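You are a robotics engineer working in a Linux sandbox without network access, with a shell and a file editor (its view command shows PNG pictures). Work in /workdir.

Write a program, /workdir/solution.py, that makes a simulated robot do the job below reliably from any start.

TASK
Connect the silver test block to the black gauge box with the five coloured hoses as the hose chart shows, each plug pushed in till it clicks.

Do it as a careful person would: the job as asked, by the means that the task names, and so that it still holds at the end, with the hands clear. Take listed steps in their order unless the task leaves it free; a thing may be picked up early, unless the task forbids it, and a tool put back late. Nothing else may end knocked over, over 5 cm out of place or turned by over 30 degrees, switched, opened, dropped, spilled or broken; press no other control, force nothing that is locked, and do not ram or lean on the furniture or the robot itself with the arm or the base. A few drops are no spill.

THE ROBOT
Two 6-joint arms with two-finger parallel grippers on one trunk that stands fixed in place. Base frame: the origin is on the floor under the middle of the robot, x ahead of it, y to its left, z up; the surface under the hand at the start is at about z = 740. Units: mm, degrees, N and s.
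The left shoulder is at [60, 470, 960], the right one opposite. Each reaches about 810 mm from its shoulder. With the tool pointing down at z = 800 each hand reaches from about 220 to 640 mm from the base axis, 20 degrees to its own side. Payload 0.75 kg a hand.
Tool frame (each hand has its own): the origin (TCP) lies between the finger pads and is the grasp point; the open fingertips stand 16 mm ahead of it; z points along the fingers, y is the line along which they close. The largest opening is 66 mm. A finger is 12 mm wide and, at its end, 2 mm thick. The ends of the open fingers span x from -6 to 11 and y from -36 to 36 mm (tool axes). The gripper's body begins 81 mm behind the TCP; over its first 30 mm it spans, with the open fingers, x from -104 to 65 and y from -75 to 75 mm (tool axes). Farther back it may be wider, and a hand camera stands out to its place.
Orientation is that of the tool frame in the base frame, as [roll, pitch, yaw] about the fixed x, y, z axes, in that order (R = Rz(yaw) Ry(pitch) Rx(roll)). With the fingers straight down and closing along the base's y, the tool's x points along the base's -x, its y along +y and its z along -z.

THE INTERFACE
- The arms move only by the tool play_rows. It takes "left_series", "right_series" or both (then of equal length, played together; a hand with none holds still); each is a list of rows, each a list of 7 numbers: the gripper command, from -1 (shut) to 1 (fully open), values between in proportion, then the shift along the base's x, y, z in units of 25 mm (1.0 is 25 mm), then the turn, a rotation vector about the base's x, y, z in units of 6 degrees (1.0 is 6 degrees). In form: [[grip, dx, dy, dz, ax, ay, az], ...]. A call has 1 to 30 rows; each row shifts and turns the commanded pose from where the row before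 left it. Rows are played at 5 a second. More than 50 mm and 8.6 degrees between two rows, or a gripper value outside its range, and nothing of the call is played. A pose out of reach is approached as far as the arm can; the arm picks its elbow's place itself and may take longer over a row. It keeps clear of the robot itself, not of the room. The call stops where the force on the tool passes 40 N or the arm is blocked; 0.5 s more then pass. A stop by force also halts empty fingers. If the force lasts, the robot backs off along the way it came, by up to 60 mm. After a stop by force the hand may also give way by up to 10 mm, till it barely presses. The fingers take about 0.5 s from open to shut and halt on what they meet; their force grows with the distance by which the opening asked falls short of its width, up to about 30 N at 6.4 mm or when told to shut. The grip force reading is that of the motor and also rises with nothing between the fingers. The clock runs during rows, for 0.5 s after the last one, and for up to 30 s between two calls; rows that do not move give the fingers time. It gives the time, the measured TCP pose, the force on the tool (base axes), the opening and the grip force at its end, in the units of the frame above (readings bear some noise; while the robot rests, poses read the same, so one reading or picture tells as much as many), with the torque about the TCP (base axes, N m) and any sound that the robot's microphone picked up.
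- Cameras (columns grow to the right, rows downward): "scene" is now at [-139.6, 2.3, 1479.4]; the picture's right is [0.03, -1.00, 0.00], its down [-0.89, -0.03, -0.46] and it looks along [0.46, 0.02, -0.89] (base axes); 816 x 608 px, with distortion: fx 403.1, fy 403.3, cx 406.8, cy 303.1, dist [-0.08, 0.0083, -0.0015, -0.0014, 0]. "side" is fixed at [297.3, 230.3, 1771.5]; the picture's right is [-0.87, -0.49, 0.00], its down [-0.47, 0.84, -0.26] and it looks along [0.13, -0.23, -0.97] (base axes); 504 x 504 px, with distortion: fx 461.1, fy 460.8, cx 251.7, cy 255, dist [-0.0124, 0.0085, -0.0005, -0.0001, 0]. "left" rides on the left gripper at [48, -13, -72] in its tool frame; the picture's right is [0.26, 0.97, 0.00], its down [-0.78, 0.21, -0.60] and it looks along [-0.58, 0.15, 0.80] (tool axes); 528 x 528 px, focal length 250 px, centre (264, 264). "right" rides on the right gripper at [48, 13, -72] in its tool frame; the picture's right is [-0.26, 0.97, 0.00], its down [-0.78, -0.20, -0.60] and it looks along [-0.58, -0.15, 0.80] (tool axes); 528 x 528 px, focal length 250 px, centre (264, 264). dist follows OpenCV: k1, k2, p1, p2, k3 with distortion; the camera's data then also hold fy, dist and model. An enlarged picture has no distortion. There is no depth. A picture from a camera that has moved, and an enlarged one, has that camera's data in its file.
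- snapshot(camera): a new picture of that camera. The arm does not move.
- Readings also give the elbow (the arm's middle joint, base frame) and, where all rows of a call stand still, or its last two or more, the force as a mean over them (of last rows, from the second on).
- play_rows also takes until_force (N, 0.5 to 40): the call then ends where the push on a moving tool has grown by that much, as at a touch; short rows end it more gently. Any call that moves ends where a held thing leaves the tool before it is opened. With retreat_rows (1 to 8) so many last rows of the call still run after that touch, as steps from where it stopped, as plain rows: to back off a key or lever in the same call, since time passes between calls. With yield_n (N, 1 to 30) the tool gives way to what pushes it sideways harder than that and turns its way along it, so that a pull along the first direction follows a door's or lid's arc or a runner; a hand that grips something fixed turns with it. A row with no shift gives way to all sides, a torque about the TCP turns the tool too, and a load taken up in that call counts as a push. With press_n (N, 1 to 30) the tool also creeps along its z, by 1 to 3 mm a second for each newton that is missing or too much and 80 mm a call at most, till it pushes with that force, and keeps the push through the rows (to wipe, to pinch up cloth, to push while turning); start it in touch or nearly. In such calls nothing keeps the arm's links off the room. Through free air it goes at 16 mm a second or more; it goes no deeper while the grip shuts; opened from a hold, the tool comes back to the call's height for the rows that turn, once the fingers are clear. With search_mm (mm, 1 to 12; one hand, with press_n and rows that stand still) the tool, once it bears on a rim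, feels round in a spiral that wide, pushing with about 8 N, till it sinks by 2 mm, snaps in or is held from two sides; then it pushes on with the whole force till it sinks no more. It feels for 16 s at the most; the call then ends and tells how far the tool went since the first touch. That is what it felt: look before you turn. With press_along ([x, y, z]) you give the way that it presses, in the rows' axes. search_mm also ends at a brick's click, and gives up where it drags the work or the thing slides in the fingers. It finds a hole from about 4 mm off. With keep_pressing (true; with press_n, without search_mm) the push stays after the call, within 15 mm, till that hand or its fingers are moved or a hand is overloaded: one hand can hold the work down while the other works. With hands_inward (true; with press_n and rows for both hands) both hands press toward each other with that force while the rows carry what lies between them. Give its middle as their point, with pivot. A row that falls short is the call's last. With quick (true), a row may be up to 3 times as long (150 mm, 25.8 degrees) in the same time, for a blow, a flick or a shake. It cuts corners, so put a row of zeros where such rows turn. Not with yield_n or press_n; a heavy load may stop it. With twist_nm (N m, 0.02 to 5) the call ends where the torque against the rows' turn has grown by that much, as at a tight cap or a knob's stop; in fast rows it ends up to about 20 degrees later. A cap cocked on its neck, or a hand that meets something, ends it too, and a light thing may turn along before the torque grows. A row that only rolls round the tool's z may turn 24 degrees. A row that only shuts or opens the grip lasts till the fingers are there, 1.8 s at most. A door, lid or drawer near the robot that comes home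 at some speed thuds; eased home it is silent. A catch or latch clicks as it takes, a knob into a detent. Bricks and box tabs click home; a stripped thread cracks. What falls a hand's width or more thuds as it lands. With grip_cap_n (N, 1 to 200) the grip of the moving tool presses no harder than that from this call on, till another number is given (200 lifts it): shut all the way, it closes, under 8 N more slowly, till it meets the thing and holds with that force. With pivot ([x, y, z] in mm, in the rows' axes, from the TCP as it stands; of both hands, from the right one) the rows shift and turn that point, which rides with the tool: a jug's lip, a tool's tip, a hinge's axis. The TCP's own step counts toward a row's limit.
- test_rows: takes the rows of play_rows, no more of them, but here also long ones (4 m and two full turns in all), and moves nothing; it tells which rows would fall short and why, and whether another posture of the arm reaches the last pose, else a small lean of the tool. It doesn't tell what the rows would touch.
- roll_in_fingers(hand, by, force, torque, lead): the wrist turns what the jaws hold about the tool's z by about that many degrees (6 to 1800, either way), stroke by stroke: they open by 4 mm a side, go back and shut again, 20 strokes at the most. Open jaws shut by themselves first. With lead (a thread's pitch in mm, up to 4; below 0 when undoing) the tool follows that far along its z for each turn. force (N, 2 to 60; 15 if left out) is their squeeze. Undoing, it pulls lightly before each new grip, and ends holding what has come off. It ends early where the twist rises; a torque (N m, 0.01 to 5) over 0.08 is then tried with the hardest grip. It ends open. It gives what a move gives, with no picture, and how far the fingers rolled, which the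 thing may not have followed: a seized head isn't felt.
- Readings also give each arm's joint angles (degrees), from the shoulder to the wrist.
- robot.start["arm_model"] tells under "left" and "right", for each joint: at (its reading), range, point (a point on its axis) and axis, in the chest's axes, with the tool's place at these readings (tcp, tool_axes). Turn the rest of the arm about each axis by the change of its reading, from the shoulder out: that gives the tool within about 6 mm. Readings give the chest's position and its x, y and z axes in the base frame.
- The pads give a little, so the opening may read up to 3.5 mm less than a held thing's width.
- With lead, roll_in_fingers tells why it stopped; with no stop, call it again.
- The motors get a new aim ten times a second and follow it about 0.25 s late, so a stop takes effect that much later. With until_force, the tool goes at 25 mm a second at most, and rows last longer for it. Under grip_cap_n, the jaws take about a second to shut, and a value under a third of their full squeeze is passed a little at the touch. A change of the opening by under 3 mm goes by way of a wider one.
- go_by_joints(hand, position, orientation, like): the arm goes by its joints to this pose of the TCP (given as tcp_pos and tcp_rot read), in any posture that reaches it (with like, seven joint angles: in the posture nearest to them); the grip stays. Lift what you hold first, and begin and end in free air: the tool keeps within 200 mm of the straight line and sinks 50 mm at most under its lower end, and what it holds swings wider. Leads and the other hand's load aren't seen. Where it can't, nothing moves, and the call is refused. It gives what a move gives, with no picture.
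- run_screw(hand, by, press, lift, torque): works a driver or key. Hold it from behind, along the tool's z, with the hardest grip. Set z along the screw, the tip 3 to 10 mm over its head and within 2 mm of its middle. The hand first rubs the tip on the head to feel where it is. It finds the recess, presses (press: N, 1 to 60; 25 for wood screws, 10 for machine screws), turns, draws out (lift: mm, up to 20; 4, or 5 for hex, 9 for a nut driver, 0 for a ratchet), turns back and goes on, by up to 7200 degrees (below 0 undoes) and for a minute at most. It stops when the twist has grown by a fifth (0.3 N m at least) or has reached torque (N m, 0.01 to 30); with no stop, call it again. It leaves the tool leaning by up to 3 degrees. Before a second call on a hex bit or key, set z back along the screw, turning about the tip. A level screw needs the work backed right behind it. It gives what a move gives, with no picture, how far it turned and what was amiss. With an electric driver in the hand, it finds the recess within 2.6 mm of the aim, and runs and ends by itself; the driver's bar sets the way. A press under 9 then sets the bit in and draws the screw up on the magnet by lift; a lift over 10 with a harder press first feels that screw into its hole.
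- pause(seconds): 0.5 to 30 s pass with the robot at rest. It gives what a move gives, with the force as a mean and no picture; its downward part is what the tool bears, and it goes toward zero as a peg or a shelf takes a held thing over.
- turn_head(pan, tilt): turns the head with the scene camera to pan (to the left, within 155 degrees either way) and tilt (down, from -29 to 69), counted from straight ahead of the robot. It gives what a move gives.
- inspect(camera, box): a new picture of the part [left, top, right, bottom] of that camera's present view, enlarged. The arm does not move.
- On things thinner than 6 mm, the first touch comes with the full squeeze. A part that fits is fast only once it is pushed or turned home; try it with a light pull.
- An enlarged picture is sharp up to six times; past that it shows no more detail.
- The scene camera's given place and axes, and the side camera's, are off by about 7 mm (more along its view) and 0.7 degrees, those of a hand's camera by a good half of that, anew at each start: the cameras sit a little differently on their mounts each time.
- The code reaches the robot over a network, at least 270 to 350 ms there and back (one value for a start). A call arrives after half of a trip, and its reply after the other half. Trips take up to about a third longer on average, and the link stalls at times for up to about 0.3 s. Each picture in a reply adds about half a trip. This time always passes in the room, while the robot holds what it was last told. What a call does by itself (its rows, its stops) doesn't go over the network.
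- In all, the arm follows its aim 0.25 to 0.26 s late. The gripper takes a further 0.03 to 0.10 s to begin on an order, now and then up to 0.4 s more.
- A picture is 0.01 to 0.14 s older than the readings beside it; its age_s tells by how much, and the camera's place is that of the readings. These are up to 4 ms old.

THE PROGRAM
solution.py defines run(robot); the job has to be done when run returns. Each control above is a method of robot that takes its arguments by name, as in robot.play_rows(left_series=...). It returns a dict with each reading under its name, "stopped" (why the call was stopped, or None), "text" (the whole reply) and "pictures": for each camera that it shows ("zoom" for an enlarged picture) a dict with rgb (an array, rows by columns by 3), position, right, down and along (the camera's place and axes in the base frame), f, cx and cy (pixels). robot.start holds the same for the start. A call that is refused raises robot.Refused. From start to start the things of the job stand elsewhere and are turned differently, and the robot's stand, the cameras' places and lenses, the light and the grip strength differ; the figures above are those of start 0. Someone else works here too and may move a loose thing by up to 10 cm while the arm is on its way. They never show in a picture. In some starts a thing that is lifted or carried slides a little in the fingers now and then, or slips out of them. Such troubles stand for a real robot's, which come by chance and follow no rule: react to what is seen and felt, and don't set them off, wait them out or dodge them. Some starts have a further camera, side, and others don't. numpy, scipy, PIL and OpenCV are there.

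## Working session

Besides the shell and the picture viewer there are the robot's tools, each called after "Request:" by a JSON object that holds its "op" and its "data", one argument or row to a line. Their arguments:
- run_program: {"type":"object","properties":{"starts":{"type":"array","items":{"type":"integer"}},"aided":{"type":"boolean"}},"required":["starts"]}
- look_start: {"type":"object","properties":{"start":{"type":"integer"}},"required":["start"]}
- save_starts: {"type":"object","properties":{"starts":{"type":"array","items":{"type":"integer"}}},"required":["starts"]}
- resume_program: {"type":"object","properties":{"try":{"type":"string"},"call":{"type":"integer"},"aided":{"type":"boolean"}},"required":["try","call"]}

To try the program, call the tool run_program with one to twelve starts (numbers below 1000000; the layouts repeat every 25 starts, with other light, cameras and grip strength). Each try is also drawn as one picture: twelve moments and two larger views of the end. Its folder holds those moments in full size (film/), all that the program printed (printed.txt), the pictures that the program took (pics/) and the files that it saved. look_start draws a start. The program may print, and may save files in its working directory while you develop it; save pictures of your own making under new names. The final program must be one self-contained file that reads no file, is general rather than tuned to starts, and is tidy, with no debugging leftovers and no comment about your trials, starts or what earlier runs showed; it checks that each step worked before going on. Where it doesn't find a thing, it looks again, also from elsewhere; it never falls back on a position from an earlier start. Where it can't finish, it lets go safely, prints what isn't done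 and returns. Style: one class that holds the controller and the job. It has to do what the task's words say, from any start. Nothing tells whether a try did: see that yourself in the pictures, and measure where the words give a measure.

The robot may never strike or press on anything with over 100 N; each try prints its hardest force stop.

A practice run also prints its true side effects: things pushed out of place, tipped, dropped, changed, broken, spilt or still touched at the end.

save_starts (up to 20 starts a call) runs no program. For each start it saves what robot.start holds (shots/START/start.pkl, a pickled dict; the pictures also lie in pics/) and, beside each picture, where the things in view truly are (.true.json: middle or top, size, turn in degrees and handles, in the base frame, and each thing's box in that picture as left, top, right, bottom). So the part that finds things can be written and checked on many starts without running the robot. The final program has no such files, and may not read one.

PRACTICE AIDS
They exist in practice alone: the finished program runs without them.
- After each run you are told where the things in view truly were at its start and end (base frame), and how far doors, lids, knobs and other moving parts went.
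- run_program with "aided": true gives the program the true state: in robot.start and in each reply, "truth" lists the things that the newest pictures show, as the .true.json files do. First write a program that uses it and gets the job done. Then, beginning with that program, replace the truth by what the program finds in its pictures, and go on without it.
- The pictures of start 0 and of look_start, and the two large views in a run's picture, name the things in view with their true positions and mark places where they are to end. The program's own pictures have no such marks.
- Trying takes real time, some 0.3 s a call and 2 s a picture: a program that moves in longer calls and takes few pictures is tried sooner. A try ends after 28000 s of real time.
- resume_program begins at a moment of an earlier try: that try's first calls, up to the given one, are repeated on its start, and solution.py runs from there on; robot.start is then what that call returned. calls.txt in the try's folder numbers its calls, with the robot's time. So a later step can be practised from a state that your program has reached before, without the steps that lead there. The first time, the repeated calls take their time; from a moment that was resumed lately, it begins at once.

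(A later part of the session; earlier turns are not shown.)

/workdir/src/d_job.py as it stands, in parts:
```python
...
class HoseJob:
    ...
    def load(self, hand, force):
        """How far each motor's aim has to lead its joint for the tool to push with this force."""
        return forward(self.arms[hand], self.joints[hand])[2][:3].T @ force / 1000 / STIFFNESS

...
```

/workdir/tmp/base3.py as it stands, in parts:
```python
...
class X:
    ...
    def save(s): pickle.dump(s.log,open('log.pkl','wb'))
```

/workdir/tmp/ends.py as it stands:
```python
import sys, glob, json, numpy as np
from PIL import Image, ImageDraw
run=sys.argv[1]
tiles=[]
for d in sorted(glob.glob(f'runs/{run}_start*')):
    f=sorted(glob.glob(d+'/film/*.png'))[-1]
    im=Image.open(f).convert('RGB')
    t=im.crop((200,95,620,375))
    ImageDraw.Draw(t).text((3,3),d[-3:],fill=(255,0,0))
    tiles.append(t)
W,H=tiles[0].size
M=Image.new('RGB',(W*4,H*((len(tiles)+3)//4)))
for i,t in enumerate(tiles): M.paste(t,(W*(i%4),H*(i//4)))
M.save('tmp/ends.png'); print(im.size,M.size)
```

View /workdir/tmp/ends.png

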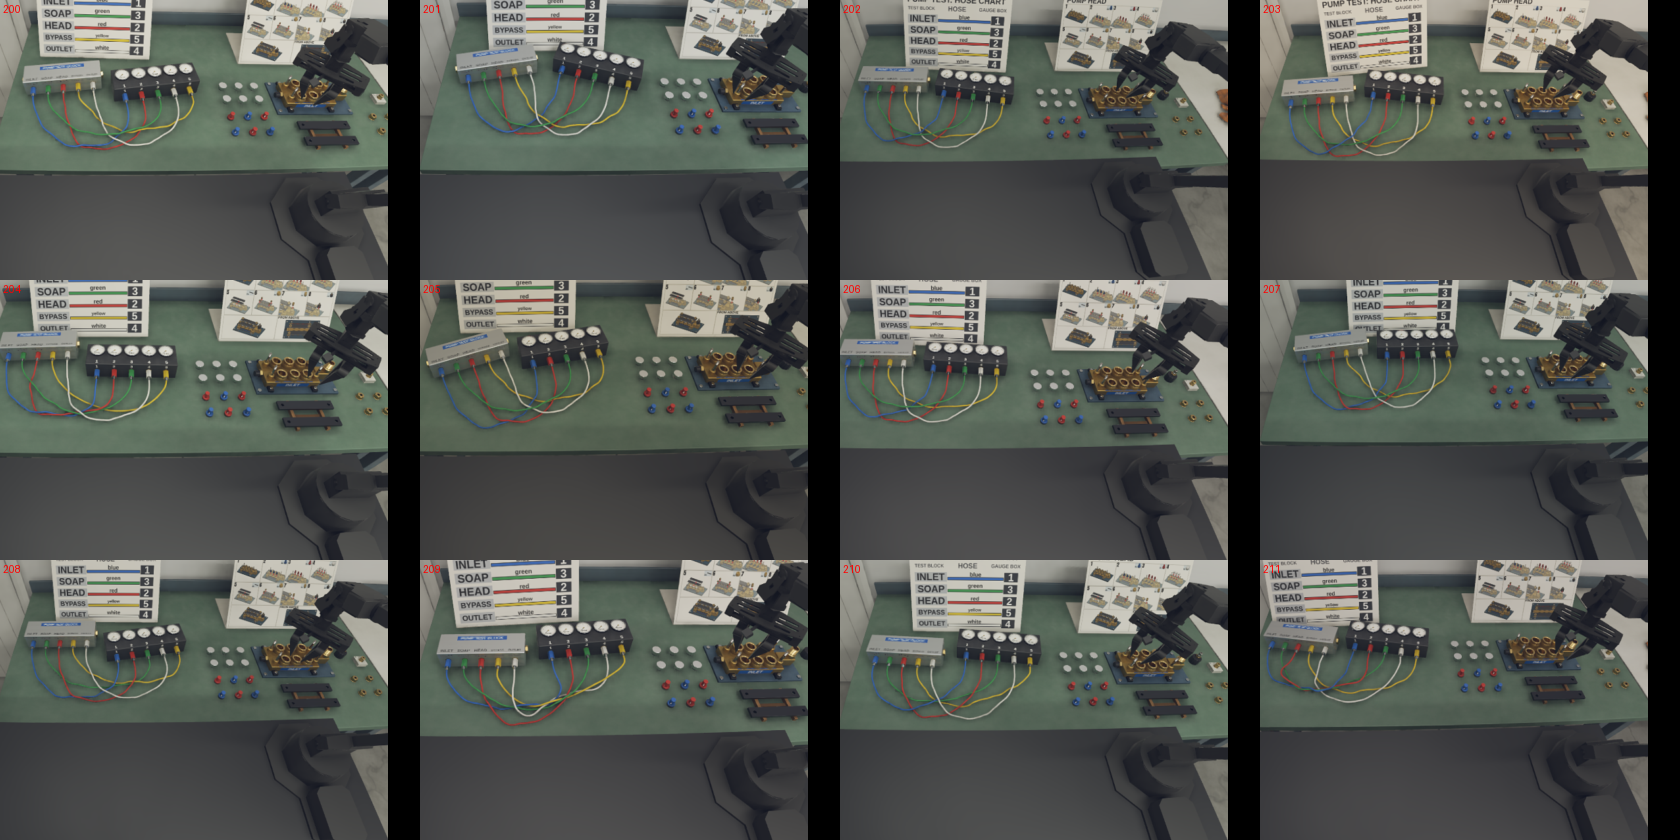

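Request:
{"op": "run_program", "data": {
  "starts": [212,213,214,215,216,217,218,219,220,221,222,223],
  "aided": false
}}

```text
start 212: the program ran to its end; ended at 772 s after 538 calls; force stops 0; side effects: none; picture: runs/054_start212/film.png
truly, at the start (base frame, mm): blue test hose middle [363.0, 116.0, 743.0]; blue test plug middle [366.0, 390.0, 749.0], turned 0.0 degrees; blue test plug middle [361.0, -158.0, 749.0], turned 1.0 degrees; green test hose middle [242.0, 124.0, 743.0]; green test plug middle [244.0, 398.0, 749.0], turned 150.0 degrees; green test plug middle [239.0, -150.0, 749.0], turned 0.0 degrees; red test hose middle [259.0, 20.0, 743.0]; red test plug middle [264.0, 294.0, 749.0], turned 3.0 degrees; red test plug middle [254.0, -254.0, 749.0], turned 0.0 degrees; yellow test hose middle [402.0, 92.0, 743.0]; yellow test plug middle [407.0, 366.0, 749.0], turned 0.0 degrees; yellow test plug middle [398.0, -182.0, 749.0], turned 5.0 degrees; white test hose middle [295.0, 121.0, 743.0]; white test plug middle [310.0, 395.0, 749.0], turned 147.0 degrees; white test plug middle [280.0, -152.0, 749.0], turned -2.0 degrees; black gauge box middle [525.0, -42.0, 776.0], turned -107.0 degrees
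truly, at the end (base frame, mm): blue test hose middle [366.0, 234.0, 758.0]; blue test plug middle [487.0, 380.0, 776.0], turned 96.0 degrees; blue test plug middle [504.0, 80.0, 776.0], turned -108.0 degrees; green test hose middle [364.0, 160.0, 763.0]; green test plug middle [495.0, 330.0, 776.0], turned -81.0 degrees; green test plug middle [471.0, -25.0, 776.0], turned -107.0 degrees; red test hose middle [360.0, 167.0, 755.0]; red test plug middle [502.0, 281.0, 776.0], turned -54.0 degrees; red test plug middle [487.0, 27.0, 776.0], turned -108.0 degrees; yellow test hose middle [362.0, 66.0, 754.0]; yellow test plug middle [510.0, 232.0, 776.0], turned -15.0 degrees; yellow test plug middle [439.0, -130.0, 776.0], turned 125.0 degrees; white test hose middle [355.0, 76.0, 757.0]; white test plug middle [517.0, 182.0, 776.0], turned -76.0 degrees; white test plug middle [454.0, -78.0, 776.0], turned -120.0 degrees; blue check valve middle [310.0, -391.0, 755.0], turned 130.0 degrees
All five hoses are connected.

start 213: the program ran to its end; ended at 605 s after 432 calls; force stops 0; side effects: none; picture: runs/054_start213/film.png
truly, at the start (base frame, mm): blue test hose middle [368.0, 28.0, 743.0]; blue test plug middle [369.0, 302.0, 749.0], turned 0.0 degrees; blue test plug middle [367.0, -246.0, 749.0], turned 2.0 degrees; green test hose middle [243.0, 19.0, 743.0]; green test plug middle [241.0, 293.0, 749.0], turned 171.0 degrees; green test plug middle [245.0, -255.0, 749.0], turned 1.0 degrees; red test hose middle [314.0, -33.0, 743.0]; red test plug middle [305.0, 240.0, 749.0], turned 6.0 degrees; red test plug middle [324.0, -307.0, 749.0], turned 3.0 degrees; yellow test hose middle [425.0, 18.0, 743.0]; yellow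 test plug middle [432.0, 292.0, 749.0], turned -1.0 degrees; yellow test plug middle [417.0, -256.0, 749.0], turned 4.0 degrees; white test hose middle [293.0, 48.0, 743.0]; white test plug middle [281.0, 322.0, 749.0], turned 155.0 degrees; white test plug middle [304.0, -226.0, 749.0], turned 3.0 degrees; black gauge box middle [524.0, -158.0, 776.0], turned -103.0 degrees
truly, at the end (base frame, mm): blue test hose middle [346.0, 115.0, 758.0]; blue test plug middle [454.0, 269.0, 776.0], turned 82.0 degrees; blue test plug middle [491.0, -38.0, 776.0], turned -105.0 degrees; green test hose middle [350.0, 36.0, 762.0]; green test plug middle [463.0, 220.0, 776.0], turned -86.0 degrees; green test plug middle [468.0, -146.0, 776.0], turned 152.0 degrees; red test hose middle [343.0, 45.0, 755.0]; red test plug middle [472.0, 171.0, 776.0], turned 98.0 degrees; red test plug middle [480.0, -92.0, 776.0], turned 78.0 degrees; yellow test hose middle [350.0, -54.0, 756.0]; yellow test plug middle [480.0, 121.0, 776.0], turned 98.0 degrees; yellow test plug middle [444.0, -253.0, 776.0], turned 110.0 degrees; white test hose middle [341.0, -54.0, 753.0]; white test plug middle [489.0, 72.0, 776.0], turned -66.0 degrees; white test plug middle [455.0, -200.0, 776.0], turned 173.0 degrees; blue check valve middle [310.0, -491.0, 755.0], turned 130.0 degrees
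All five hoses are connected.

start 214: the program ran to its end; ended at 907 s after 814 calls; force stops 0; side effects: none; picture: runs/054_start214/film.png
truly, at the start (base frame, mm): blue test hose middle [344.0, 41.0, 743.0]; blue test plug middle [375.0, 311.0, 749.0], turned 2.0 degrees; blue test plug middle [367.0, -228.0, 749.0], turned -166.0 degrees; green test hose middle [227.0, 31.0, 743.0]; green test plug middle [247.0, 303.0, 749.0], turned 179.0 degrees; green test plug middle [225.0, -243.0, 749.0], turned 3.0 degrees; red test hose middle [272.0, -28.0, 745.0]; red test plug middle [188.0, 227.0, 748.0], turned -133.0 degrees; red test plug middle [304.0, -299.0, 747.0], turned 6.0 degrees; yellow test hose middle [416.0, 34.0, 743.0]; yellow test plug middle [418.0, 308.0, 749.0], turned 0.0 degrees; yellow test plug middle [414.0, -240.0, 749.0], turned 8.0 degrees; white test hose middle [369.0, -49.0, 745.0]; white test plug middle [335.0, 223.0, 748.0], turned -2.0 degrees; white test plug middle [404.0, -320.0, 748.0], turned -176.0 degrees; silver test block middle [539.0, 188.0, 773.0], turned -73.0 degrees
truly, at the end (base frame, mm): blue test hose middle [331.0, 123.0, 755.0]; blue test plug middle [460.0, 268.0, 776.0], turned 16.0 degrees; blue test plug middle [463.0, -12.0, 776.0], turned -98.0 degrees; green test hose middle [343.0, 48.0, 761.0]; green test plug middle [475.0, 220.0, 776.0], turned -72.0 degrees; green test plug middle [455.0, -121.0, 776.0], turned -95.0 degrees; red test hose middle [342.0, 32.0, 759.0]; red test plug middle [489.0, 173.0, 777.0], turned 110.0 degrees; red test plug middle [459.0, -67.0, 776.0], turned 86.0 degrees; yellow test hose middle [360.0, -48.0, 756.0]; yellow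 test plug middle [504.0, 125.0, 776.0], turned 94.0 degrees; yellow test plug middle [446.0, -230.0, 776.0], turned 101.0 degrees; white test hose middle [356.0, -45.0, 758.0]; white test plug middle [518.0, 77.0, 776.0], turned -73.0 degrees; white test plug middle [450.0, -176.0, 776.0], turned -95.0 degrees; blue check valve middle [310.0, -491.0, 755.0], turned 130.0 degrees
All five hoses are connected.

start 215: the program ran to its end; ended at 1345 s after 1091 calls; force stops 0; side effects: none; picture: runs/054_start215/film.png
truly, at the start (base frame, mm): blue test hose middle [374.0, -4.0, 743.0]; blue test plug middle [380.0, 270.0, 749.0], turned 0.0 degrees; blue test plug middle [368.0, -278.0, 749.0], turned 1.0 degrees; green test hose middle [231.0, -68.0, 743.0]; green test plug middle [227.0, 206.0, 749.0], turned 171.0 degrees; green test plug middle [234.0, -342.0, 749.0], turned 2.0 degrees; red test hose middle [338.0, -48.0, 743.0]; red test plug middle [343.0, 226.0, 749.0], turned 4.0 degrees; red test plug middle [333.0, -322.0, 749.0], turned 0.0 degrees; yellow test hose middle [408.0, -83.0, 743.0]; yellow test plug middle [411.0, 191.0, 749.0], turned 0.0 degrees; yellow test plug middle [405.0, -357.0, 749.0], turned 5.0 degrees; white test hose middle [282.0, -107.0, 743.0]; white test plug middle [293.0, 167.0, 749.0], turned 168.0 degrees; white test plug middle [270.0, -381.0, 749.0], turned -2.0 degrees; silver test block middle [482.0, 121.0, 773.0], turned -87.0 degrees
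truly, at the end (base frame, mm): blue test hose middle [319.0, 65.0, 759.0]; blue test plug middle [425.0, 218.0, 776.0], turned 79.0 degrees; blue test plug middle [471.0, -71.0, 776.0], turned -158.0 degrees; green test hose middle [326.0, -11.0, 762.0]; green test plug middle [428.0, 168.0, 775.0], turned -85.0 degrees; green test plug middle [460.0, -181.0, 776.0], turned 106.0 degrees; red test hose middle [313.0, -15.0, 755.0]; red test plug middle [430.0, 118.0, 776.0], turned -42.0 degrees; red test plug middle [465.0, -126.0, 776.0], turned 158.0 degrees; yellow test hose middle [327.0, -108.0, 758.0]; yellow test plug middle [433.0, 68.0, 776.0], turned 98.0 degrees; yellow test plug middle [449.0, -290.0, 776.0], turned 85.0 degrees; white test hose middle [314.0, -125.0, 755.0]; white test plug middle [434.0, 18.0, 776.0], turned -85.0 degrees; white test plug middle [454.0, -236.0, 776.0], turned 123.0 degrees; red check valve middle [310.0, -484.0, 755.0], turned 170.0 degrees
All five hoses are connected.

start 216: the program ran to its end; ended at 544 s after 391 calls; force stops 0; side effects: none; picture: runs/054_start216/film.png
truly, at the start (base frame, mm): blue test hose middle [374.0, 67.0, 743.0]; blue test plug middle [382.0, 341.0, 749.0], turned -1.0 degrees; blue test plug middle [366.0, -207.0, 749.0], turned 0.0 degrees; green test hose middle [289.0, -11.0, 748.0]; green test plug middle [276.0, 260.0, 747.0], turned -164.0 degrees; green test plug middle [256.0, -282.0, 747.0], turned -10.0 degrees; red test hose middle [320.0, 46.0, 743.0]; red test plug middle [318.0, 320.0, 749.0], turned 169.0 degrees; red test plug middle [322.0, -228.0, 749.0], turned 1.0 degrees; yellow test hose middle [417.0, 8.0, 743.0]; yellow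 test plug middle [413.0, 282.0, 749.0], turned 1.0 degrees; yellow test plug middle [420.0, -266.0, 749.0], turned 7.0 degrees; white test hose middle [284.0, 63.0, 745.0]; white test plug middle [230.0, 329.0, 747.0], turned -173.0 degrees; white test plug middle [286.0, -202.0, 747.0], turned -17.0 degrees; silver test block middle [553.0, 236.0, 773.0], turned -79.0 degrees
truly, at the end (base frame, mm): blue test hose middle [342.0, 188.0, 758.0]; blue test plug middle [482.0, 324.0, 776.0], turned 106.0 degrees; blue test plug middle [463.0, 41.0, 776.0], turned -95.0 degrees; green test hose middle [354.0, 106.0, 757.0]; green test plug middle [492.0, 275.0, 776.0], turned 102.0 degrees; green test plug middle [451.0, -68.0, 776.0], turned 83.0 degrees; red test hose middle [344.0, 114.0, 758.0]; red test plug middle [501.0, 226.0, 776.0], turned -90.0 degrees; red test plug middle [457.0, -14.0, 776.0], turned -97.0 degrees; yellow test hose middle [361.0, 7.0, 756.0]; yellow test plug middle [512.0, 177.0, 776.0], turned -19.0 degrees; yellow test plug middle [438.0, -177.0, 776.0], turned 84.0 degrees; white test hose middle [352.0, 15.0, 757.0]; white test plug middle [521.0, 128.0, 776.0], turned 75.0 degrees; white test plug middle [444.0, -123.0, 776.0], turned 85.0 degrees; blue check valve middle [310.0, -441.0, 755.0], turned 130.0 degrees
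All five hoses are connected.

start 217: the program ran to its end; ended at 674 s after 495 calls; force stops 0; side effects: none; picture: runs/054_start217/film.png
truly, at the start (base frame, mm): blue test hose middle [373.0, 87.0, 743.0]; blue test plug middle [370.0, 361.0, 749.0], turned -178.0 degrees; blue test plug middle [373.0, -187.0, 749.0], turned 1.0 degrees; green test hose middle [229.0, 93.0, 743.0]; green test plug middle [237.0, 367.0, 749.0], turned 169.0 degrees; green test plug middle [222.0, -181.0, 749.0], turned -1.0 degrees; red test hose middle [354.0, 17.0, 746.0]; red test plug middle [399.0, 282.0, 748.0], turned 158.0 degrees; red test plug middle [375.0, -255.0, 747.0], turned 8.0 degrees; yellow test hose middle [428.0, 74.0, 743.0]; yellow test plug middle [427.0, 348.0, 749.0], turned 1.0 degrees; yellow test plug middle [427.0, -200.0, 749.0], turned 6.0 degrees; white test hose middle [301.0, 92.0, 744.0]; white test plug middle [313.0, 366.0, 747.0], turned 179.0 degrees; white test plug middle [297.0, -182.0, 747.0], turned -1.0 degrees; silver test block middle [522.0, 236.0, 773.0], turned -90.0 degrees
truly, at the end (base frame, mm): blue test hose middle [363.0, 173.0, 759.0]; blue test plug middle [469.0, 335.0, 776.0], turned 90.0 degrees; blue test plug middle [500.0, 23.0, 776.0], turned 107.0 degrees; green test hose middle [384.0, 90.0, 765.0]; green test plug middle [470.0, 286.0, 776.0], turned 93.0 degrees; green test plug middle [511.0, -86.0, 776.0], turned 50.0 degrees; red test hose middle [360.0, 92.0, 756.0]; red test plug middle [470.0, 235.0, 776.0], turned 91.0 degrees; red test plug middle [505.0, -31.0, 776.0], turned 95.0 degrees; yellow test hose middle [395.0, -14.0, 755.0]; yellow test plug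 middle [471.0, 185.0, 776.0], turned -74.0 degrees; yellow test plug middle [521.0, -196.0, 776.0], turned -105.0 degrees; white test hose middle [367.0, -13.0, 756.0]; white test plug middle [471.0, 136.0, 776.0], turned 90.0 degrees; white test plug middle [516.0, -141.0, 776.0], turned 95.0 degrees; blue check valve middle [310.0, -441.0, 755.0], turned 130.0 degrees
All five hoses are connected.

start 218: the program ran to its end; ended at 709 s after 487 calls; force stops 1, the hardest at 40 N; side effects: none; picture: runs/054_start218/film.png
truly, at the start (base frame, mm): blue test hose middle [420.0, -67.0, 743.0]; blue test plug middle [426.0, 207.0, 749.0], turned 0.0 degrees; blue test plug middle [415.0, -341.0, 749.0], turned 1.0 degrees; green test hose middle [282.0, -202.0, 744.0]; green test plug middle [280.0, 71.0, 747.0], turned -179.0 degrees; green test plug middle [292.0, -472.0, 748.0], turned 15.0 degrees; red test hose middle [376.0, -136.0, 743.0]; red test plug middle [392.0, 137.0, 749.0], turned 2.0 degrees; red test plug middle [361.0, -410.0, 749.0], turned -3.0 degrees; yellow test hose middle [485.0, -81.0, 743.0]; yellow test plug middle [497.0, 193.0, 749.0], turned -2.0 degrees; yellow test plug middle [473.0, -355.0, 749.0], turned 3.0 degrees; white test hose middle [315.0, -144.0, 746.0]; white test plug middle [343.0, 127.0, 747.0], turned -1.0 degrees; white test plug middle [264.0, -412.0, 751.0], turned 169.0 degrees; black gauge box middle [589.0, -225.0, 776.0], turned -100.0 degrees
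truly, at the end (base frame, mm): blue test hose middle [447.0, 56.0, 756.0]; blue test plug middle [596.0, 184.0, 776.0], turned -91.0 degrees; blue test plug middle [551.0, -106.0, 776.0], turned -106.0 degrees; green test hose middle [449.0, -24.0, 759.0]; green test plug middle [592.0, 134.0, 776.0], turned 87.0 degrees; green test plug middle [531.0, -214.0, 776.0], turned 79.0 degrees; red test hose middle [433.0, -20.0, 753.0]; red test plug middle [590.0, 85.0, 776.0], turned -90.0 degrees; red test plug middle [541.0, -160.0, 776.0], turned 111.0 degrees; yellow test hose middle [439.0, -128.0, 756.0]; yellow test plug middle [587.0, 35.0, 775.0], turned -90.0 degrees; yellow test plug middle [513.0, -322.0, 776.0], turned 91.0 degrees; white test hose middle [422.0, -124.0, 760.0]; white test plug middle [584.0, -15.0, 776.0], turned -93.0 degrees; white test plug middle [523.0, -269.0, 776.0], turned 160.0 degrees; blue check valve middle [360.0, -478.0, 755.0], turned 90.0 degrees
All five hoses are connected.

start 219: the program ran to its end; ended at 797 s after 586 calls; force stops 0; side effects: none; picture: runs/054_start219/film.png
truly, at the start (base frame, mm): blue test hose middle [374.0, 78.0, 743.0]; blue test plug middle [378.0, 352.0, 749.0], turned 0.0 degrees; blue test plug middle [370.0, -196.0, 749.0], turned 1.0 degrees; green test hose middle [215.0, 97.0, 743.0]; green test plug middle [214.0, 371.0, 749.0], turned 171.0 degrees; green test plug middle [216.0, -177.0, 749.0], turned 1.0 degrees; red test hose middle [327.0, 54.0, 743.0]; red test plug middle [321.0, 328.0, 749.0], turned 6.0 degrees; red test plug middle [334.0, -220.0, 749.0], turned 2.0 degrees; yellow test hose middle [491.0, -64.0, 743.0]; yellow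 test plug middle [440.0, 205.0, 749.0], turned -170.0 degrees; yellow test plug middle [543.0, -333.0, 749.0], turned 11.0 degrees; white test hose middle [280.0, 23.0, 743.0]; white test plug middle [275.0, 297.0, 749.0], turned 172.0 degrees; white test plug middle [286.0, -251.0, 749.0], turned 2.0 degrees; silver test block middle [526.0, 225.0, 773.0], turned -95.0 degrees
truly, at the end (base frame, mm): blue test hose middle [353.0, 181.0, 756.0]; blue test plug middle [484.0, 329.0, 776.0], turned 83.0 degrees; blue test plug middle [466.0, 21.0, 776.0], turned -91.0 degrees; green test hose middle [364.0, 98.0, 764.0]; green test plug middle [479.0, 279.0, 776.0], turned 95.0 degrees; green test plug middle [466.0, -89.0, 776.0], turned -102.0 degrees; red test hose middle [340.0, 102.0, 756.0]; red test plug middle [475.0, 229.0, 776.0], turned 81.0 degrees; red test plug middle [467.0, -34.0, 776.0], turned -93.0 degrees; yellow test hose middle [363.0, -7.0, 758.0]; yellow test plug middle [470.0, 179.0, 776.0], turned -93.0 degrees; yellow test plug middle [468.0, -199.0, 776.0], turned -105.0 degrees; white test hose middle [338.0, -1.0, 752.0]; white test plug middle [465.0, 130.0, 776.0], turned 13.0 degrees; white test plug middle [467.0, -144.0, 776.0], turned 129.0 degrees; blue check valve middle [310.0, -441.0, 755.0], turned 130.0 degrees
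All five hoses are connected.

start 220: the program ran to its end; ended at 562 s after 381 calls; force stops 0; side effects: none; picture: runs/054_start220/film.png
truly, at the start (base frame, mm): blue test hose middle [415.0, 59.0, 743.0]; blue test plug middle [421.0, 333.0, 749.0], turned 0.0 degrees; blue test plug middle [410.0, -215.0, 749.0], turned 1.0 degrees; green test hose middle [296.0, 5.0, 743.0]; green test plug middle [281.0, 279.0, 749.0], turned 174.0 degrees; green test plug middle [312.0, -268.0, 749.0], turned 4.0 degrees; red test hose middle [373.0, 94.0, 743.0]; red test plug middle [378.0, 368.0, 749.0], turned 4.0 degrees; red test plug middle [368.0, -180.0, 749.0], turned 0.0 degrees; yellow test hose middle [476.0, 9.0, 743.0]; yellow test plug middle [466.0, 283.0, 749.0], turned 3.0 degrees; yellow test plug middle [486.0, -265.0, 749.0], turned 8.0 degrees; white test hose middle [322.0, 79.0, 743.0]; white test plug middle [327.0, 353.0, 749.0], turned 170.0 degrees; white test plug middle [317.0, -195.0, 749.0], turned 0.0 degrees; silver test block middle [556.0, 229.0, 773.0], turned -96.0 degrees
truly, at the end (base frame, mm): blue test hose middle [421.0, 179.0, 759.0]; blue test plug middle [515.0, 333.0, 776.0], turned 83.0 degrees; blue test plug middle [574.0, 30.0, 776.0], turned -93.0 degrees; green test hose middle [432.0, 99.0, 762.0]; green test plug middle [509.0, 284.0, 776.0], turned 81.0 degrees; green test plug middle [572.0, -80.0, 776.0], turned -92.0 degrees; red test hose middle [409.0, 101.0, 755.0]; red test plug middle [504.0, 234.0, 776.0], turned 65.0 degrees; red test plug middle [573.0, -25.0, 776.0], turned -94.0 degrees; yellow test hose middle [431.0, -7.0, 754.0]; yellow test plug middle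 [498.0, 184.0, 776.0], turned -69.0 degrees; yellow test plug middle [569.0, -190.0, 776.0], turned -177.0 degrees; white test hose middle [404.0, -5.0, 757.0]; white test plug middle [493.0, 135.0, 776.0], turned 164.0 degrees; white test plug middle [570.0, -135.0, 776.0], turned -82.0 degrees; blue check valve middle [360.0, -441.0, 755.0], turned 130.0 degrees
All five hoses are connected.

start 221: the program ran to its end; ended at 668 s after 428 calls; force stops 0; side effects: none; picture: runs/054_start221/film.png
truly, at the start (base frame, mm): blue test hose middle [418.0, -64.0, 743.0]; blue test plug middle [417.0, 210.0, 749.0], turned 180.0 degrees; blue test plug middle [420.0, -338.0, 749.0], turned -12.0 degrees; green test hose middle [291.0, -158.0, 743.0]; green test plug middle [316.0, 115.0, 749.0], turned 145.0 degrees; green test plug middle [265.0, -431.0, 749.0], turned -4.0 degrees; red test hose middle [354.0, -138.0, 743.0]; red test plug middle [376.0, 135.0, 749.0], turned -1.0 degrees; red test plug middle [332.0, -411.0, 749.0], turned -4.0 degrees; yellow test hose middle [445.0, -141.0, 743.0]; yellow test plug middle [488.0, 129.0, 749.0], turned -9.0 degrees; yellow test plug middle [401.0, -412.0, 749.0], turned 170.0 degrees; white test hose middle [329.0, -62.0, 743.0]; white test plug middle [337.0, 212.0, 749.0], turned 149.0 degrees; white test plug middle [322.0, -336.0, 749.0], turned -1.0 degrees; blue check valve middle [360.0, -477.0, 755.0], turned 90.0 degrees
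truly, at the end (base frame, mm): blue test hose middle [404.0, 20.0, 758.0]; blue test plug middle [527.0, 186.0, 776.0], turned -82.0 degrees; blue test plug middle [528.0, -122.0, 776.0], turned -88.0 degrees; green test hose middle [423.0, -54.0, 763.0]; green test plug middle [533.0, 136.0, 776.0], turned 144.0 degrees; green test plug middle [535.0, -232.0, 775.0], turned -169.0 degrees; red test hose middle [404.0, -49.0, 754.0]; red test plug middle [539.0, 87.0, 776.0], turned -81.0 degrees; red test plug middle [532.0, -177.0, 776.0], turned 142.0 degrees; yellow test hose middle [436.0, -157.0, 755.0]; yellow test plug middle [544.0, 37.0, 776.0], turned -84.0 degrees; yellow test plug middle [541.0, -342.0, 776.0], turned -88.0 degrees; white test hose middle [413.0, -155.0, 758.0]; white test plug middle [550.0, -13.0, 776.0], turned -84.0 degrees; white test plug middle [537.0, -287.0, 776.0], turned -89.0 degrees; blue check valve middle [360.0, -477.0, 755.0], turned 90.0 degrees
All five hoses are connected.

start 222: the program ran to its end; ended at 727 s after 471 calls; force stops 0; side effects: none; picture: runs/054_start222/film.png
truly, at the start (base frame, mm): blue test hose middle [367.0, 42.0, 747.0]; blue test plug middle [374.0, 313.0, 747.0], turned 172.0 degrees; blue test plug middle [404.0, -226.0, 748.0], turned 9.0 degrees; green test hose middle [237.0, -115.0, 743.0]; green test plug middle [243.0, 159.0, 749.0], turned 169.0 degrees; green test plug middle [230.0, -389.0, 749.0], turned -1.0 degrees; red test hose middle [389.0, 13.0, 746.0]; red test plug middle [329.0, 278.0, 747.0], turned 3.0 degrees; red test plug middle [457.0, -250.0, 748.0], turned -173.0 degrees; yellow test hose middle [380.0, -16.0, 745.0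]; yellow test plug middle [385.0, 258.0, 747.0], turned 0.0 degrees; yellow test plug middle [383.0, -290.0, 748.0], turned -176.0 degrees; white test hose middle [262.0, -5.0, 743.0]; white test plug middle [274.0, 269.0, 749.0], turned 168.0 degrees; white test plug middle [250.0, -279.0, 749.0], turned -2.0 degrees; silver test block middle [566.0, 175.0, 773.0], turned -103.0 degrees
truly, at the end (base frame, mm): blue test hose middle [400.0, 137.0, 756.0]; blue test plug middle [536.0, 284.0, 776.0], turned 78.0 degrees; blue test plug middle [503.0, -29.0, 776.0], turned 90.0 degrees; green test hose middle [410.0, 57.0, 766.0]; green test plug middle [526.0, 235.0, 776.0], turned 115.0 degrees; green test plug middle [502.0, -139.0, 776.0], turned -108.0 degrees; red test hose middle [383.0, 67.0, 756.0]; red test plug middle [514.0, 186.0, 776.0], turned 76.0 degrees; red test plug middle [503.0, -83.0, 776.0], turned 90.0 degrees; yellow test hose middle [401.0, -50.0, 758.0]; yellow test plug middle [504.0, 137.0, 776.0], turned -90.0 degrees; yellow test plug middle [501.0, -248.0, 776.0], turned -94.0 degrees; white test hose middle [371.0, -44.0, 757.0]; white test plug middle [494.0, 88.0, 776.0], turned 56.0 degrees; white test plug middle [501.0, -193.0, 776.0], turned 75.0 degrees; blue check valve middle [310.0, -491.0, 755.0], turned 130.0 degrees
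All five hoses are connected.

start 223: the program ran to its end; ended at 620 s after 419 calls; force stops 0; side effects: none; picture: runs/054_start223/film.png
truly, at the start (base frame, mm): blue test hose middle [423.0, -66.0, 743.0]; blue test plug middle [425.0, 208.0, 749.0], turned 0.0 degrees; blue test plug middle [422.0, -340.0, 749.0], turned 2.0 degrees; green test hose middle [336.0, -162.0, 743.0]; green test plug middle [356.0, 111.0, 749.0], turned 166.0 degrees; green test plug middle [316.0, -435.0, 749.0], turned -3.0 degrees; red test hose middle [384.0, -75.0, 743.0]; red test plug middle [386.0, 199.0, 749.0], turned 5.0 degrees; red test plug middle [382.0, -349.0, 749.0], turned 0.0 degrees; yellow test hose middle [483.0, -93.0, 743.0]; yellow test plug middle [492.0, 181.0, 749.0], turned -1.0 degrees; yellow test plug middle [475.0, -367.0, 749.0], turned 4.0 degrees; white test hose middle [273.0, -118.0, 743.0]; white test plug middle [270.0, 156.0, 749.0], turned 171.0 degrees; white test plug middle [277.0, -392.0, 749.0], turned 2.0 degrees; silver test block middle [572.0, 70.0, 773.0], turned -84.0 degrees
truly, at the end (base frame, mm): blue test hose middle [399.0, 24.0, 759.0]; blue test plug middle [510.0, 164.0, 776.0], turned 94.0 degrees; blue test plug middle [549.0, -120.0, 776.0], turned 75.0 degrees; green test hose middle [398.0, -53.0, 757.0]; green test plug middle [515.0, 114.0, 776.0], turned -14.0 degrees; green test plug middle [522.0, -227.0, 776.0], turned 110.0 degrees; red test hose middle [392.0, -50.0, 753.0]; red test plug middle [520.0, 65.0, 776.0], turned -79.0 degrees; red test plug middle [536.0, -174.0, 776.0], turned 97.0 degrees; yellow test hose middle [392.0, -149.0, 756.0]; yellow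 test plug middle [525.0, 15.0, 776.0], turned -83.0 degrees; yellow test plug middle [496.0, -334.0, 776.0], turned 152.0 degrees; white test hose middle [386.0, -141.0, 759.0]; white test plug middle [530.0, -35.0, 776.0], turned -87.0 degrees; white test plug middle [509.0, -281.0, 777.0], turned 23.0 degrees; blue check valve middle [360.0, -477.0, 755.0], turned 90.0 degrees
All five hoses are connected.
```

```bash
cd /workdir && sed -i 's/crop((200,95,620,375))/crop((170,55,520,275))/' tmp/ends.py && python3 tmp/ends.py 054 && head -5 runs/054_start218/calls.txt | cut -c1-300; grep -n -i "stop\|force" runs/054_start218/calls.txt | cut -c1-300 | head; echo; grep -l -i "thud" runs/05[34]_start*/calls.txt; ls runs/054_start218/film
```

```text
(640, 400) (1400, 660)
1 3.3 s play_rows
2 3.6 s snapshot
3 4.2 s snapshot
4 9.3 s play_rows
5 10.7 s turn_head

00_0s.png
01_28s.png
02_64s.png
03_89s.png
04_115s.png
05_167s.png
06_212s.png
07_298s.png
08_373s.png
09_461s.png
10_639s.png
11_709s.png
```

View /workdir/tmp/ends.png

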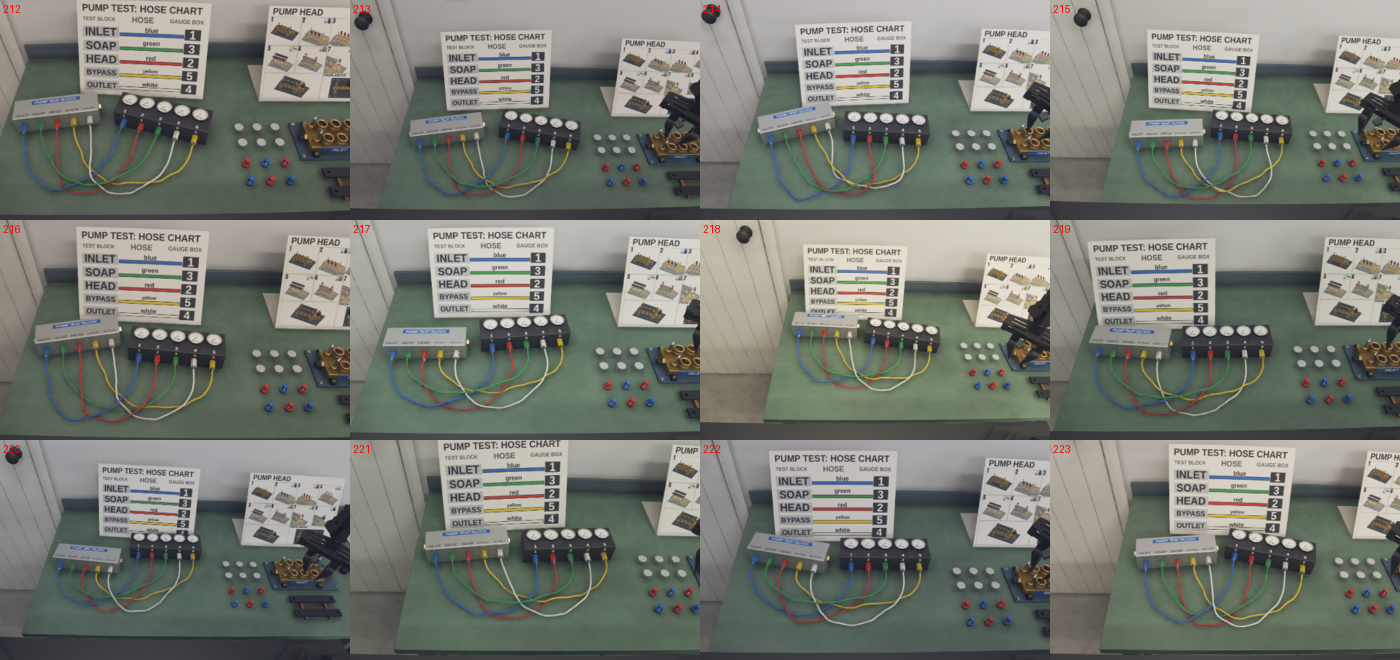

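```bash
cd /workdir && cat > tmp/surv.py <<'E'
import sys, glob, json, re, numpy as np
from PIL import Image, ImageDraw
d='runs/'+sys.argv[1]
T={int(l.split()[0]):float(l.split()[1]) for l in open(d+'/calls.txt') if l[0].isdigit()}
zs=[]
for f in sorted(glob.glob(d+'/pics/*_zoom.json'),key=lambda f:int(f.split('/')[-1].split('_')[0])):
    j=json.load(open(f))
    if j['position'][2]>1300: zs.append(f)
tiles=[]
for a,b in zip(zs[::2],zs[1::2]):
    n=int(a.split('/')[-1].split('_')[0])
    ims=[Image.open(x[:-4]+'png').convert('RGB') for x in (a,b)]
    ims=[i.resize((int(i.width*200/i.height),200)) for i in ims]
    t=Image.new('RGB',(520,200)); t.paste(ims[0],(0,0)); t.paste(ims[1],(ims[0].width,0))
    ImageDraw.Draw(t).text((3,3),f'call {n} t={T.get(n,0):.0f}',fill=(255,0,0)); tiles.append(t)
C=3
M=Image.new('RGB',(520*C,200*((len(tiles)+C-1)//C)))
for i,t in enumerate(tiles): M.paste(t,(520*(i%C),200*(i//C)))
M.save(sys.argv[2]); print(len(tiles))
E
python3 tmp/surv.py 054_start215 tmp/s215.png; python3 tmp/surv.py 054_start214 tmp/s214.png; python3 tmp/surv.py 054_start218 tmp/s218.png
python3 - <<'E'
import glob,json
for d in sorted(glob.glob('/workdir/runs/05[34]_start*')):
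    n=sum(json.load(open(f))['position'][2]>1300 for f in glob.glob(d+'/pics/*_zoom.json'))//2
    print(d[-3:],n,end=' | ')
E
```

```text
24
11
9
200 6 | 201 6 | 202 6 | 203 8 | 204 8 | 205 6 | 206 8 | 207 9 | 208 10 | 209 8 | 210 6 | 211 7 | 212 8 | 213 6 | 214 11 | 215 24 | 216 6 | 217 8 | 218 9 | 219 8 | 220 6 | 221 8 | 222 9 | 223 7 | 
```

View /workdir/tmp/s215.png

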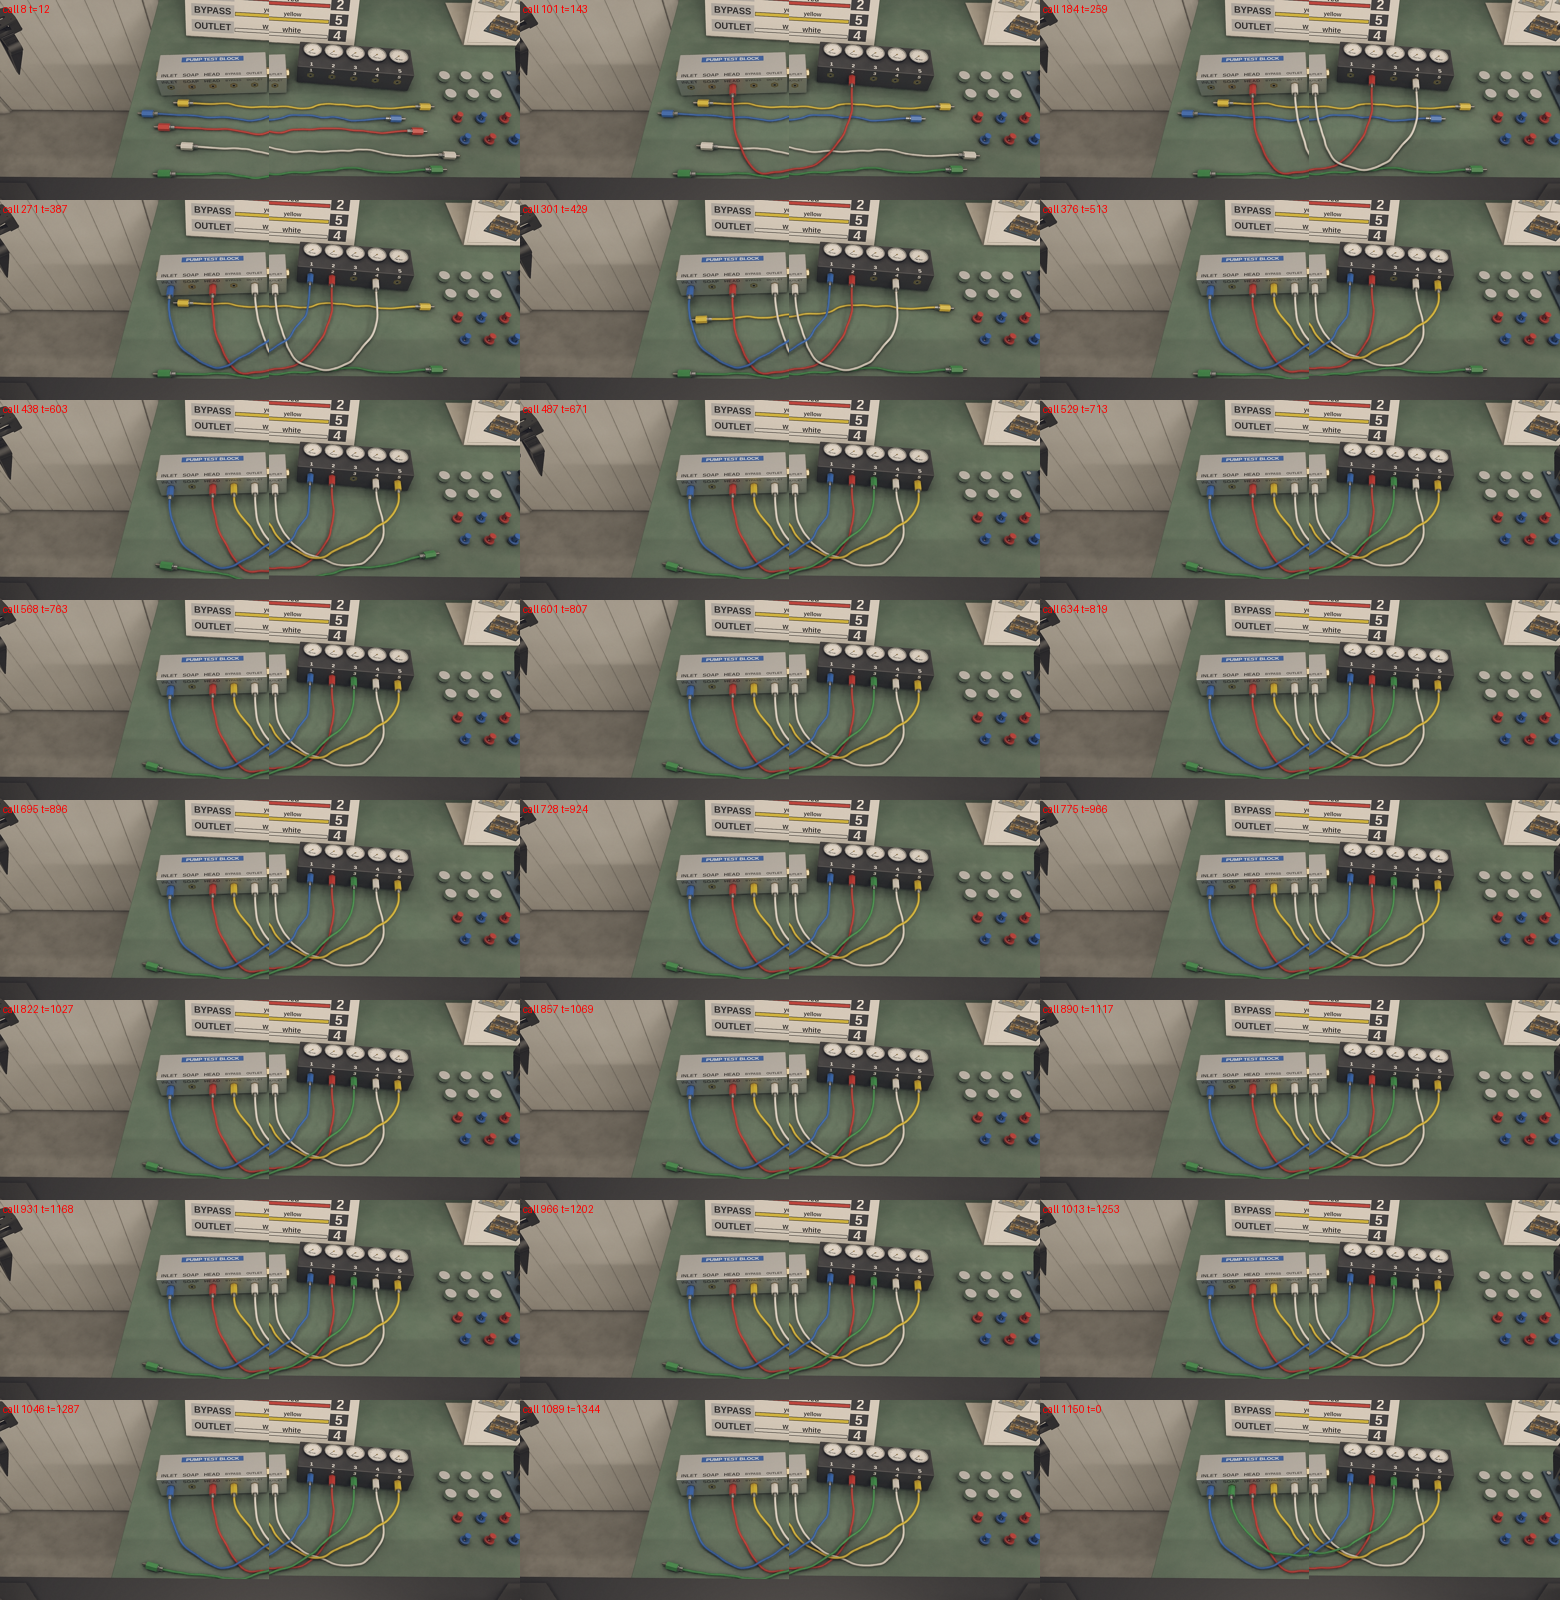

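View /workdir/tmp/s218.png

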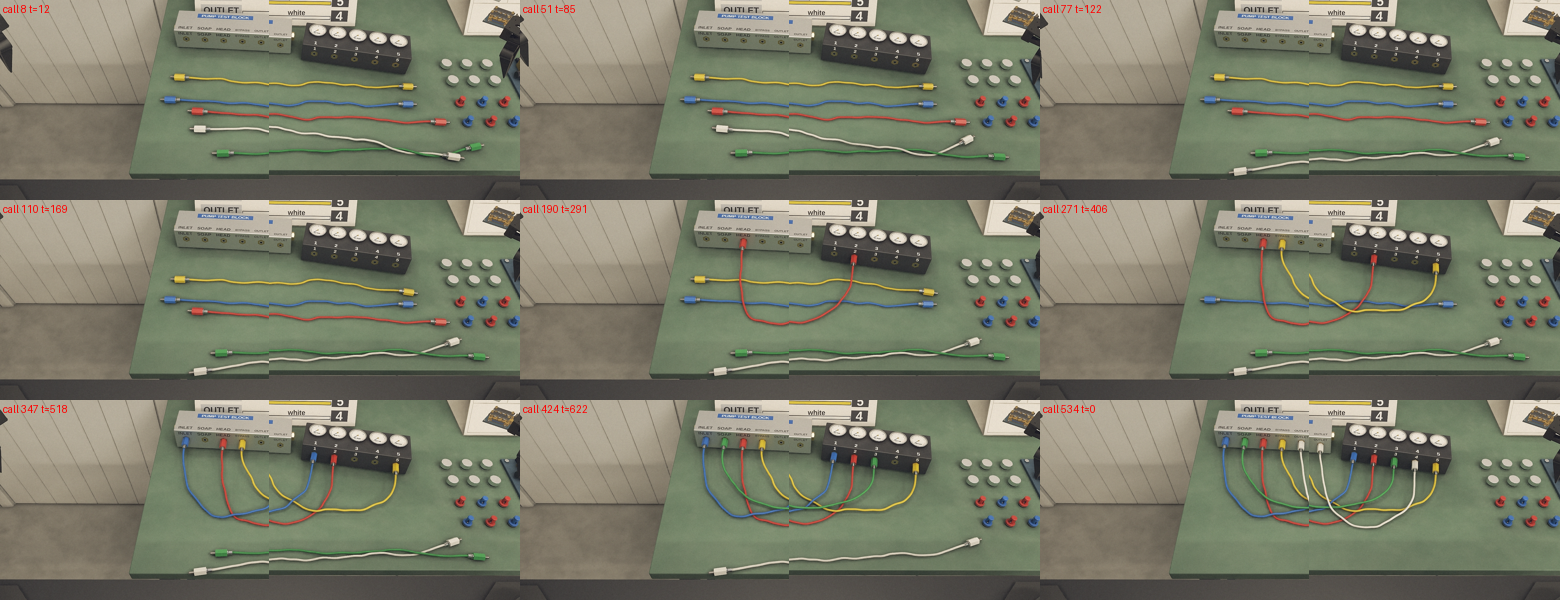

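View /workdir/tmp/s214.png

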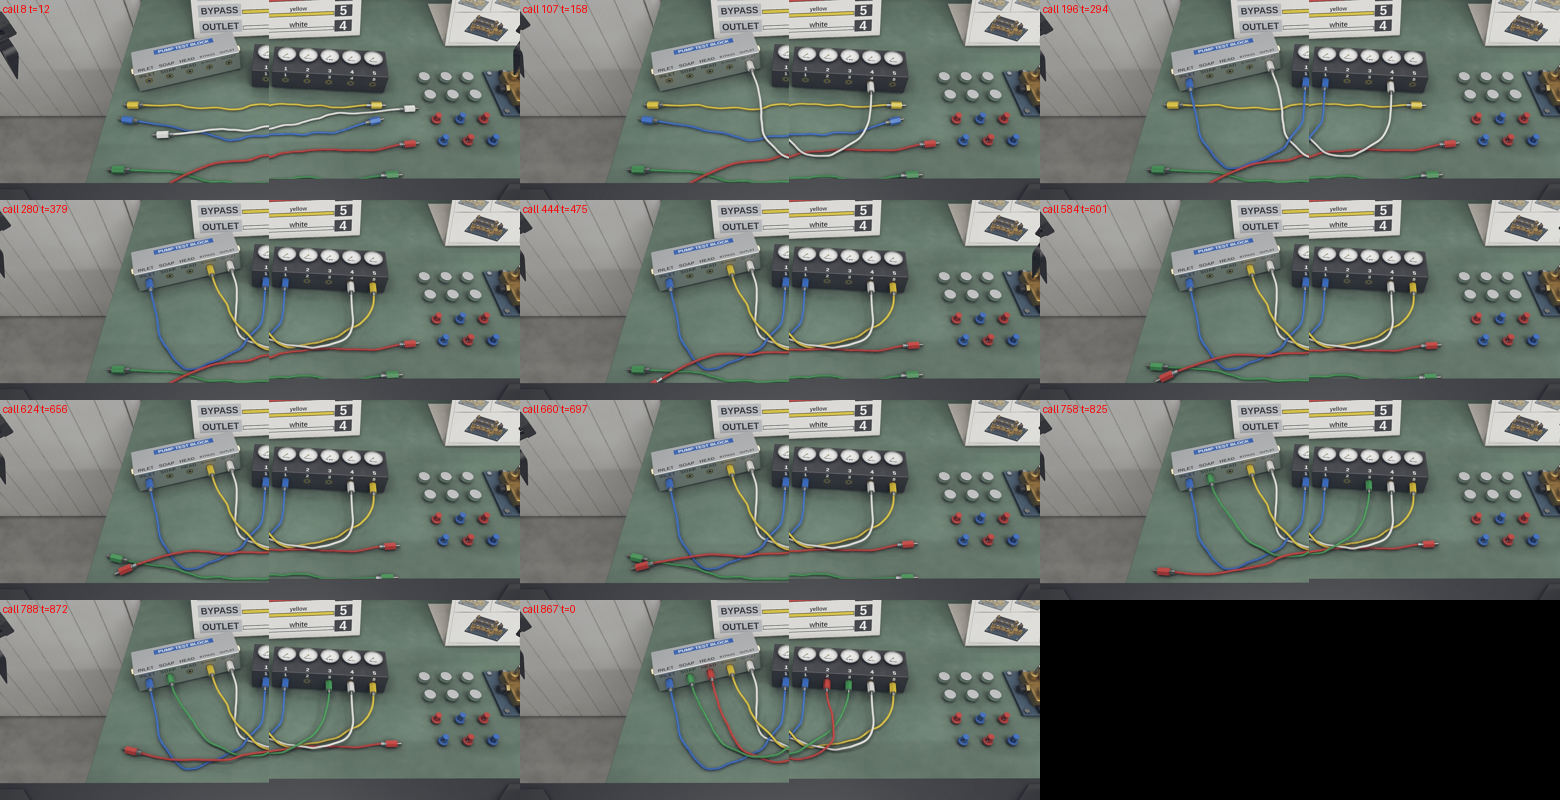

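```bash
cd /workdir && cat > tmp/seq.py <<'E'
import sys, glob, json, numpy as np
from PIL import Image, ImageDraw
d='runs/'+sys.argv[1]; lo,hi=int(sys.argv[2]),int(sys.argv[3]); S=int(sys.argv[4]) if len(sys.argv)>4 else 200
tiles=[]
for f in sorted(glob.glob(d+'/pics/*.json'),key=lambda f:int(f.split('/')[-1].split('_')[0])):
    n=int(f.split('/')[-1].split('_')[0])
    if not lo<=n<=hi: continue
    j=json.load(open(f))
    if j['position'][2]>1300: continue
    t=Image.open(f[:-4]+'png').convert('RGB').resize((S,S))
    ImageDraw.Draw(t).text((3,3),f"{n} {np.round(j['position']).astype(int)}",fill=(255,255,0)); tiles.append(t)
C=1600//S
M=Image.new('RGB',(S*C,S*((len(tiles)+C-1)//C)))
for i,t in enumerate(tiles): M.paste(t,(S*(i%C),S*(i//C)))
M.save('tmp/a.png'); print(len(tiles))
E
python3 tmp/seq.py 054_start215 376 730 200
```

```text
44
```

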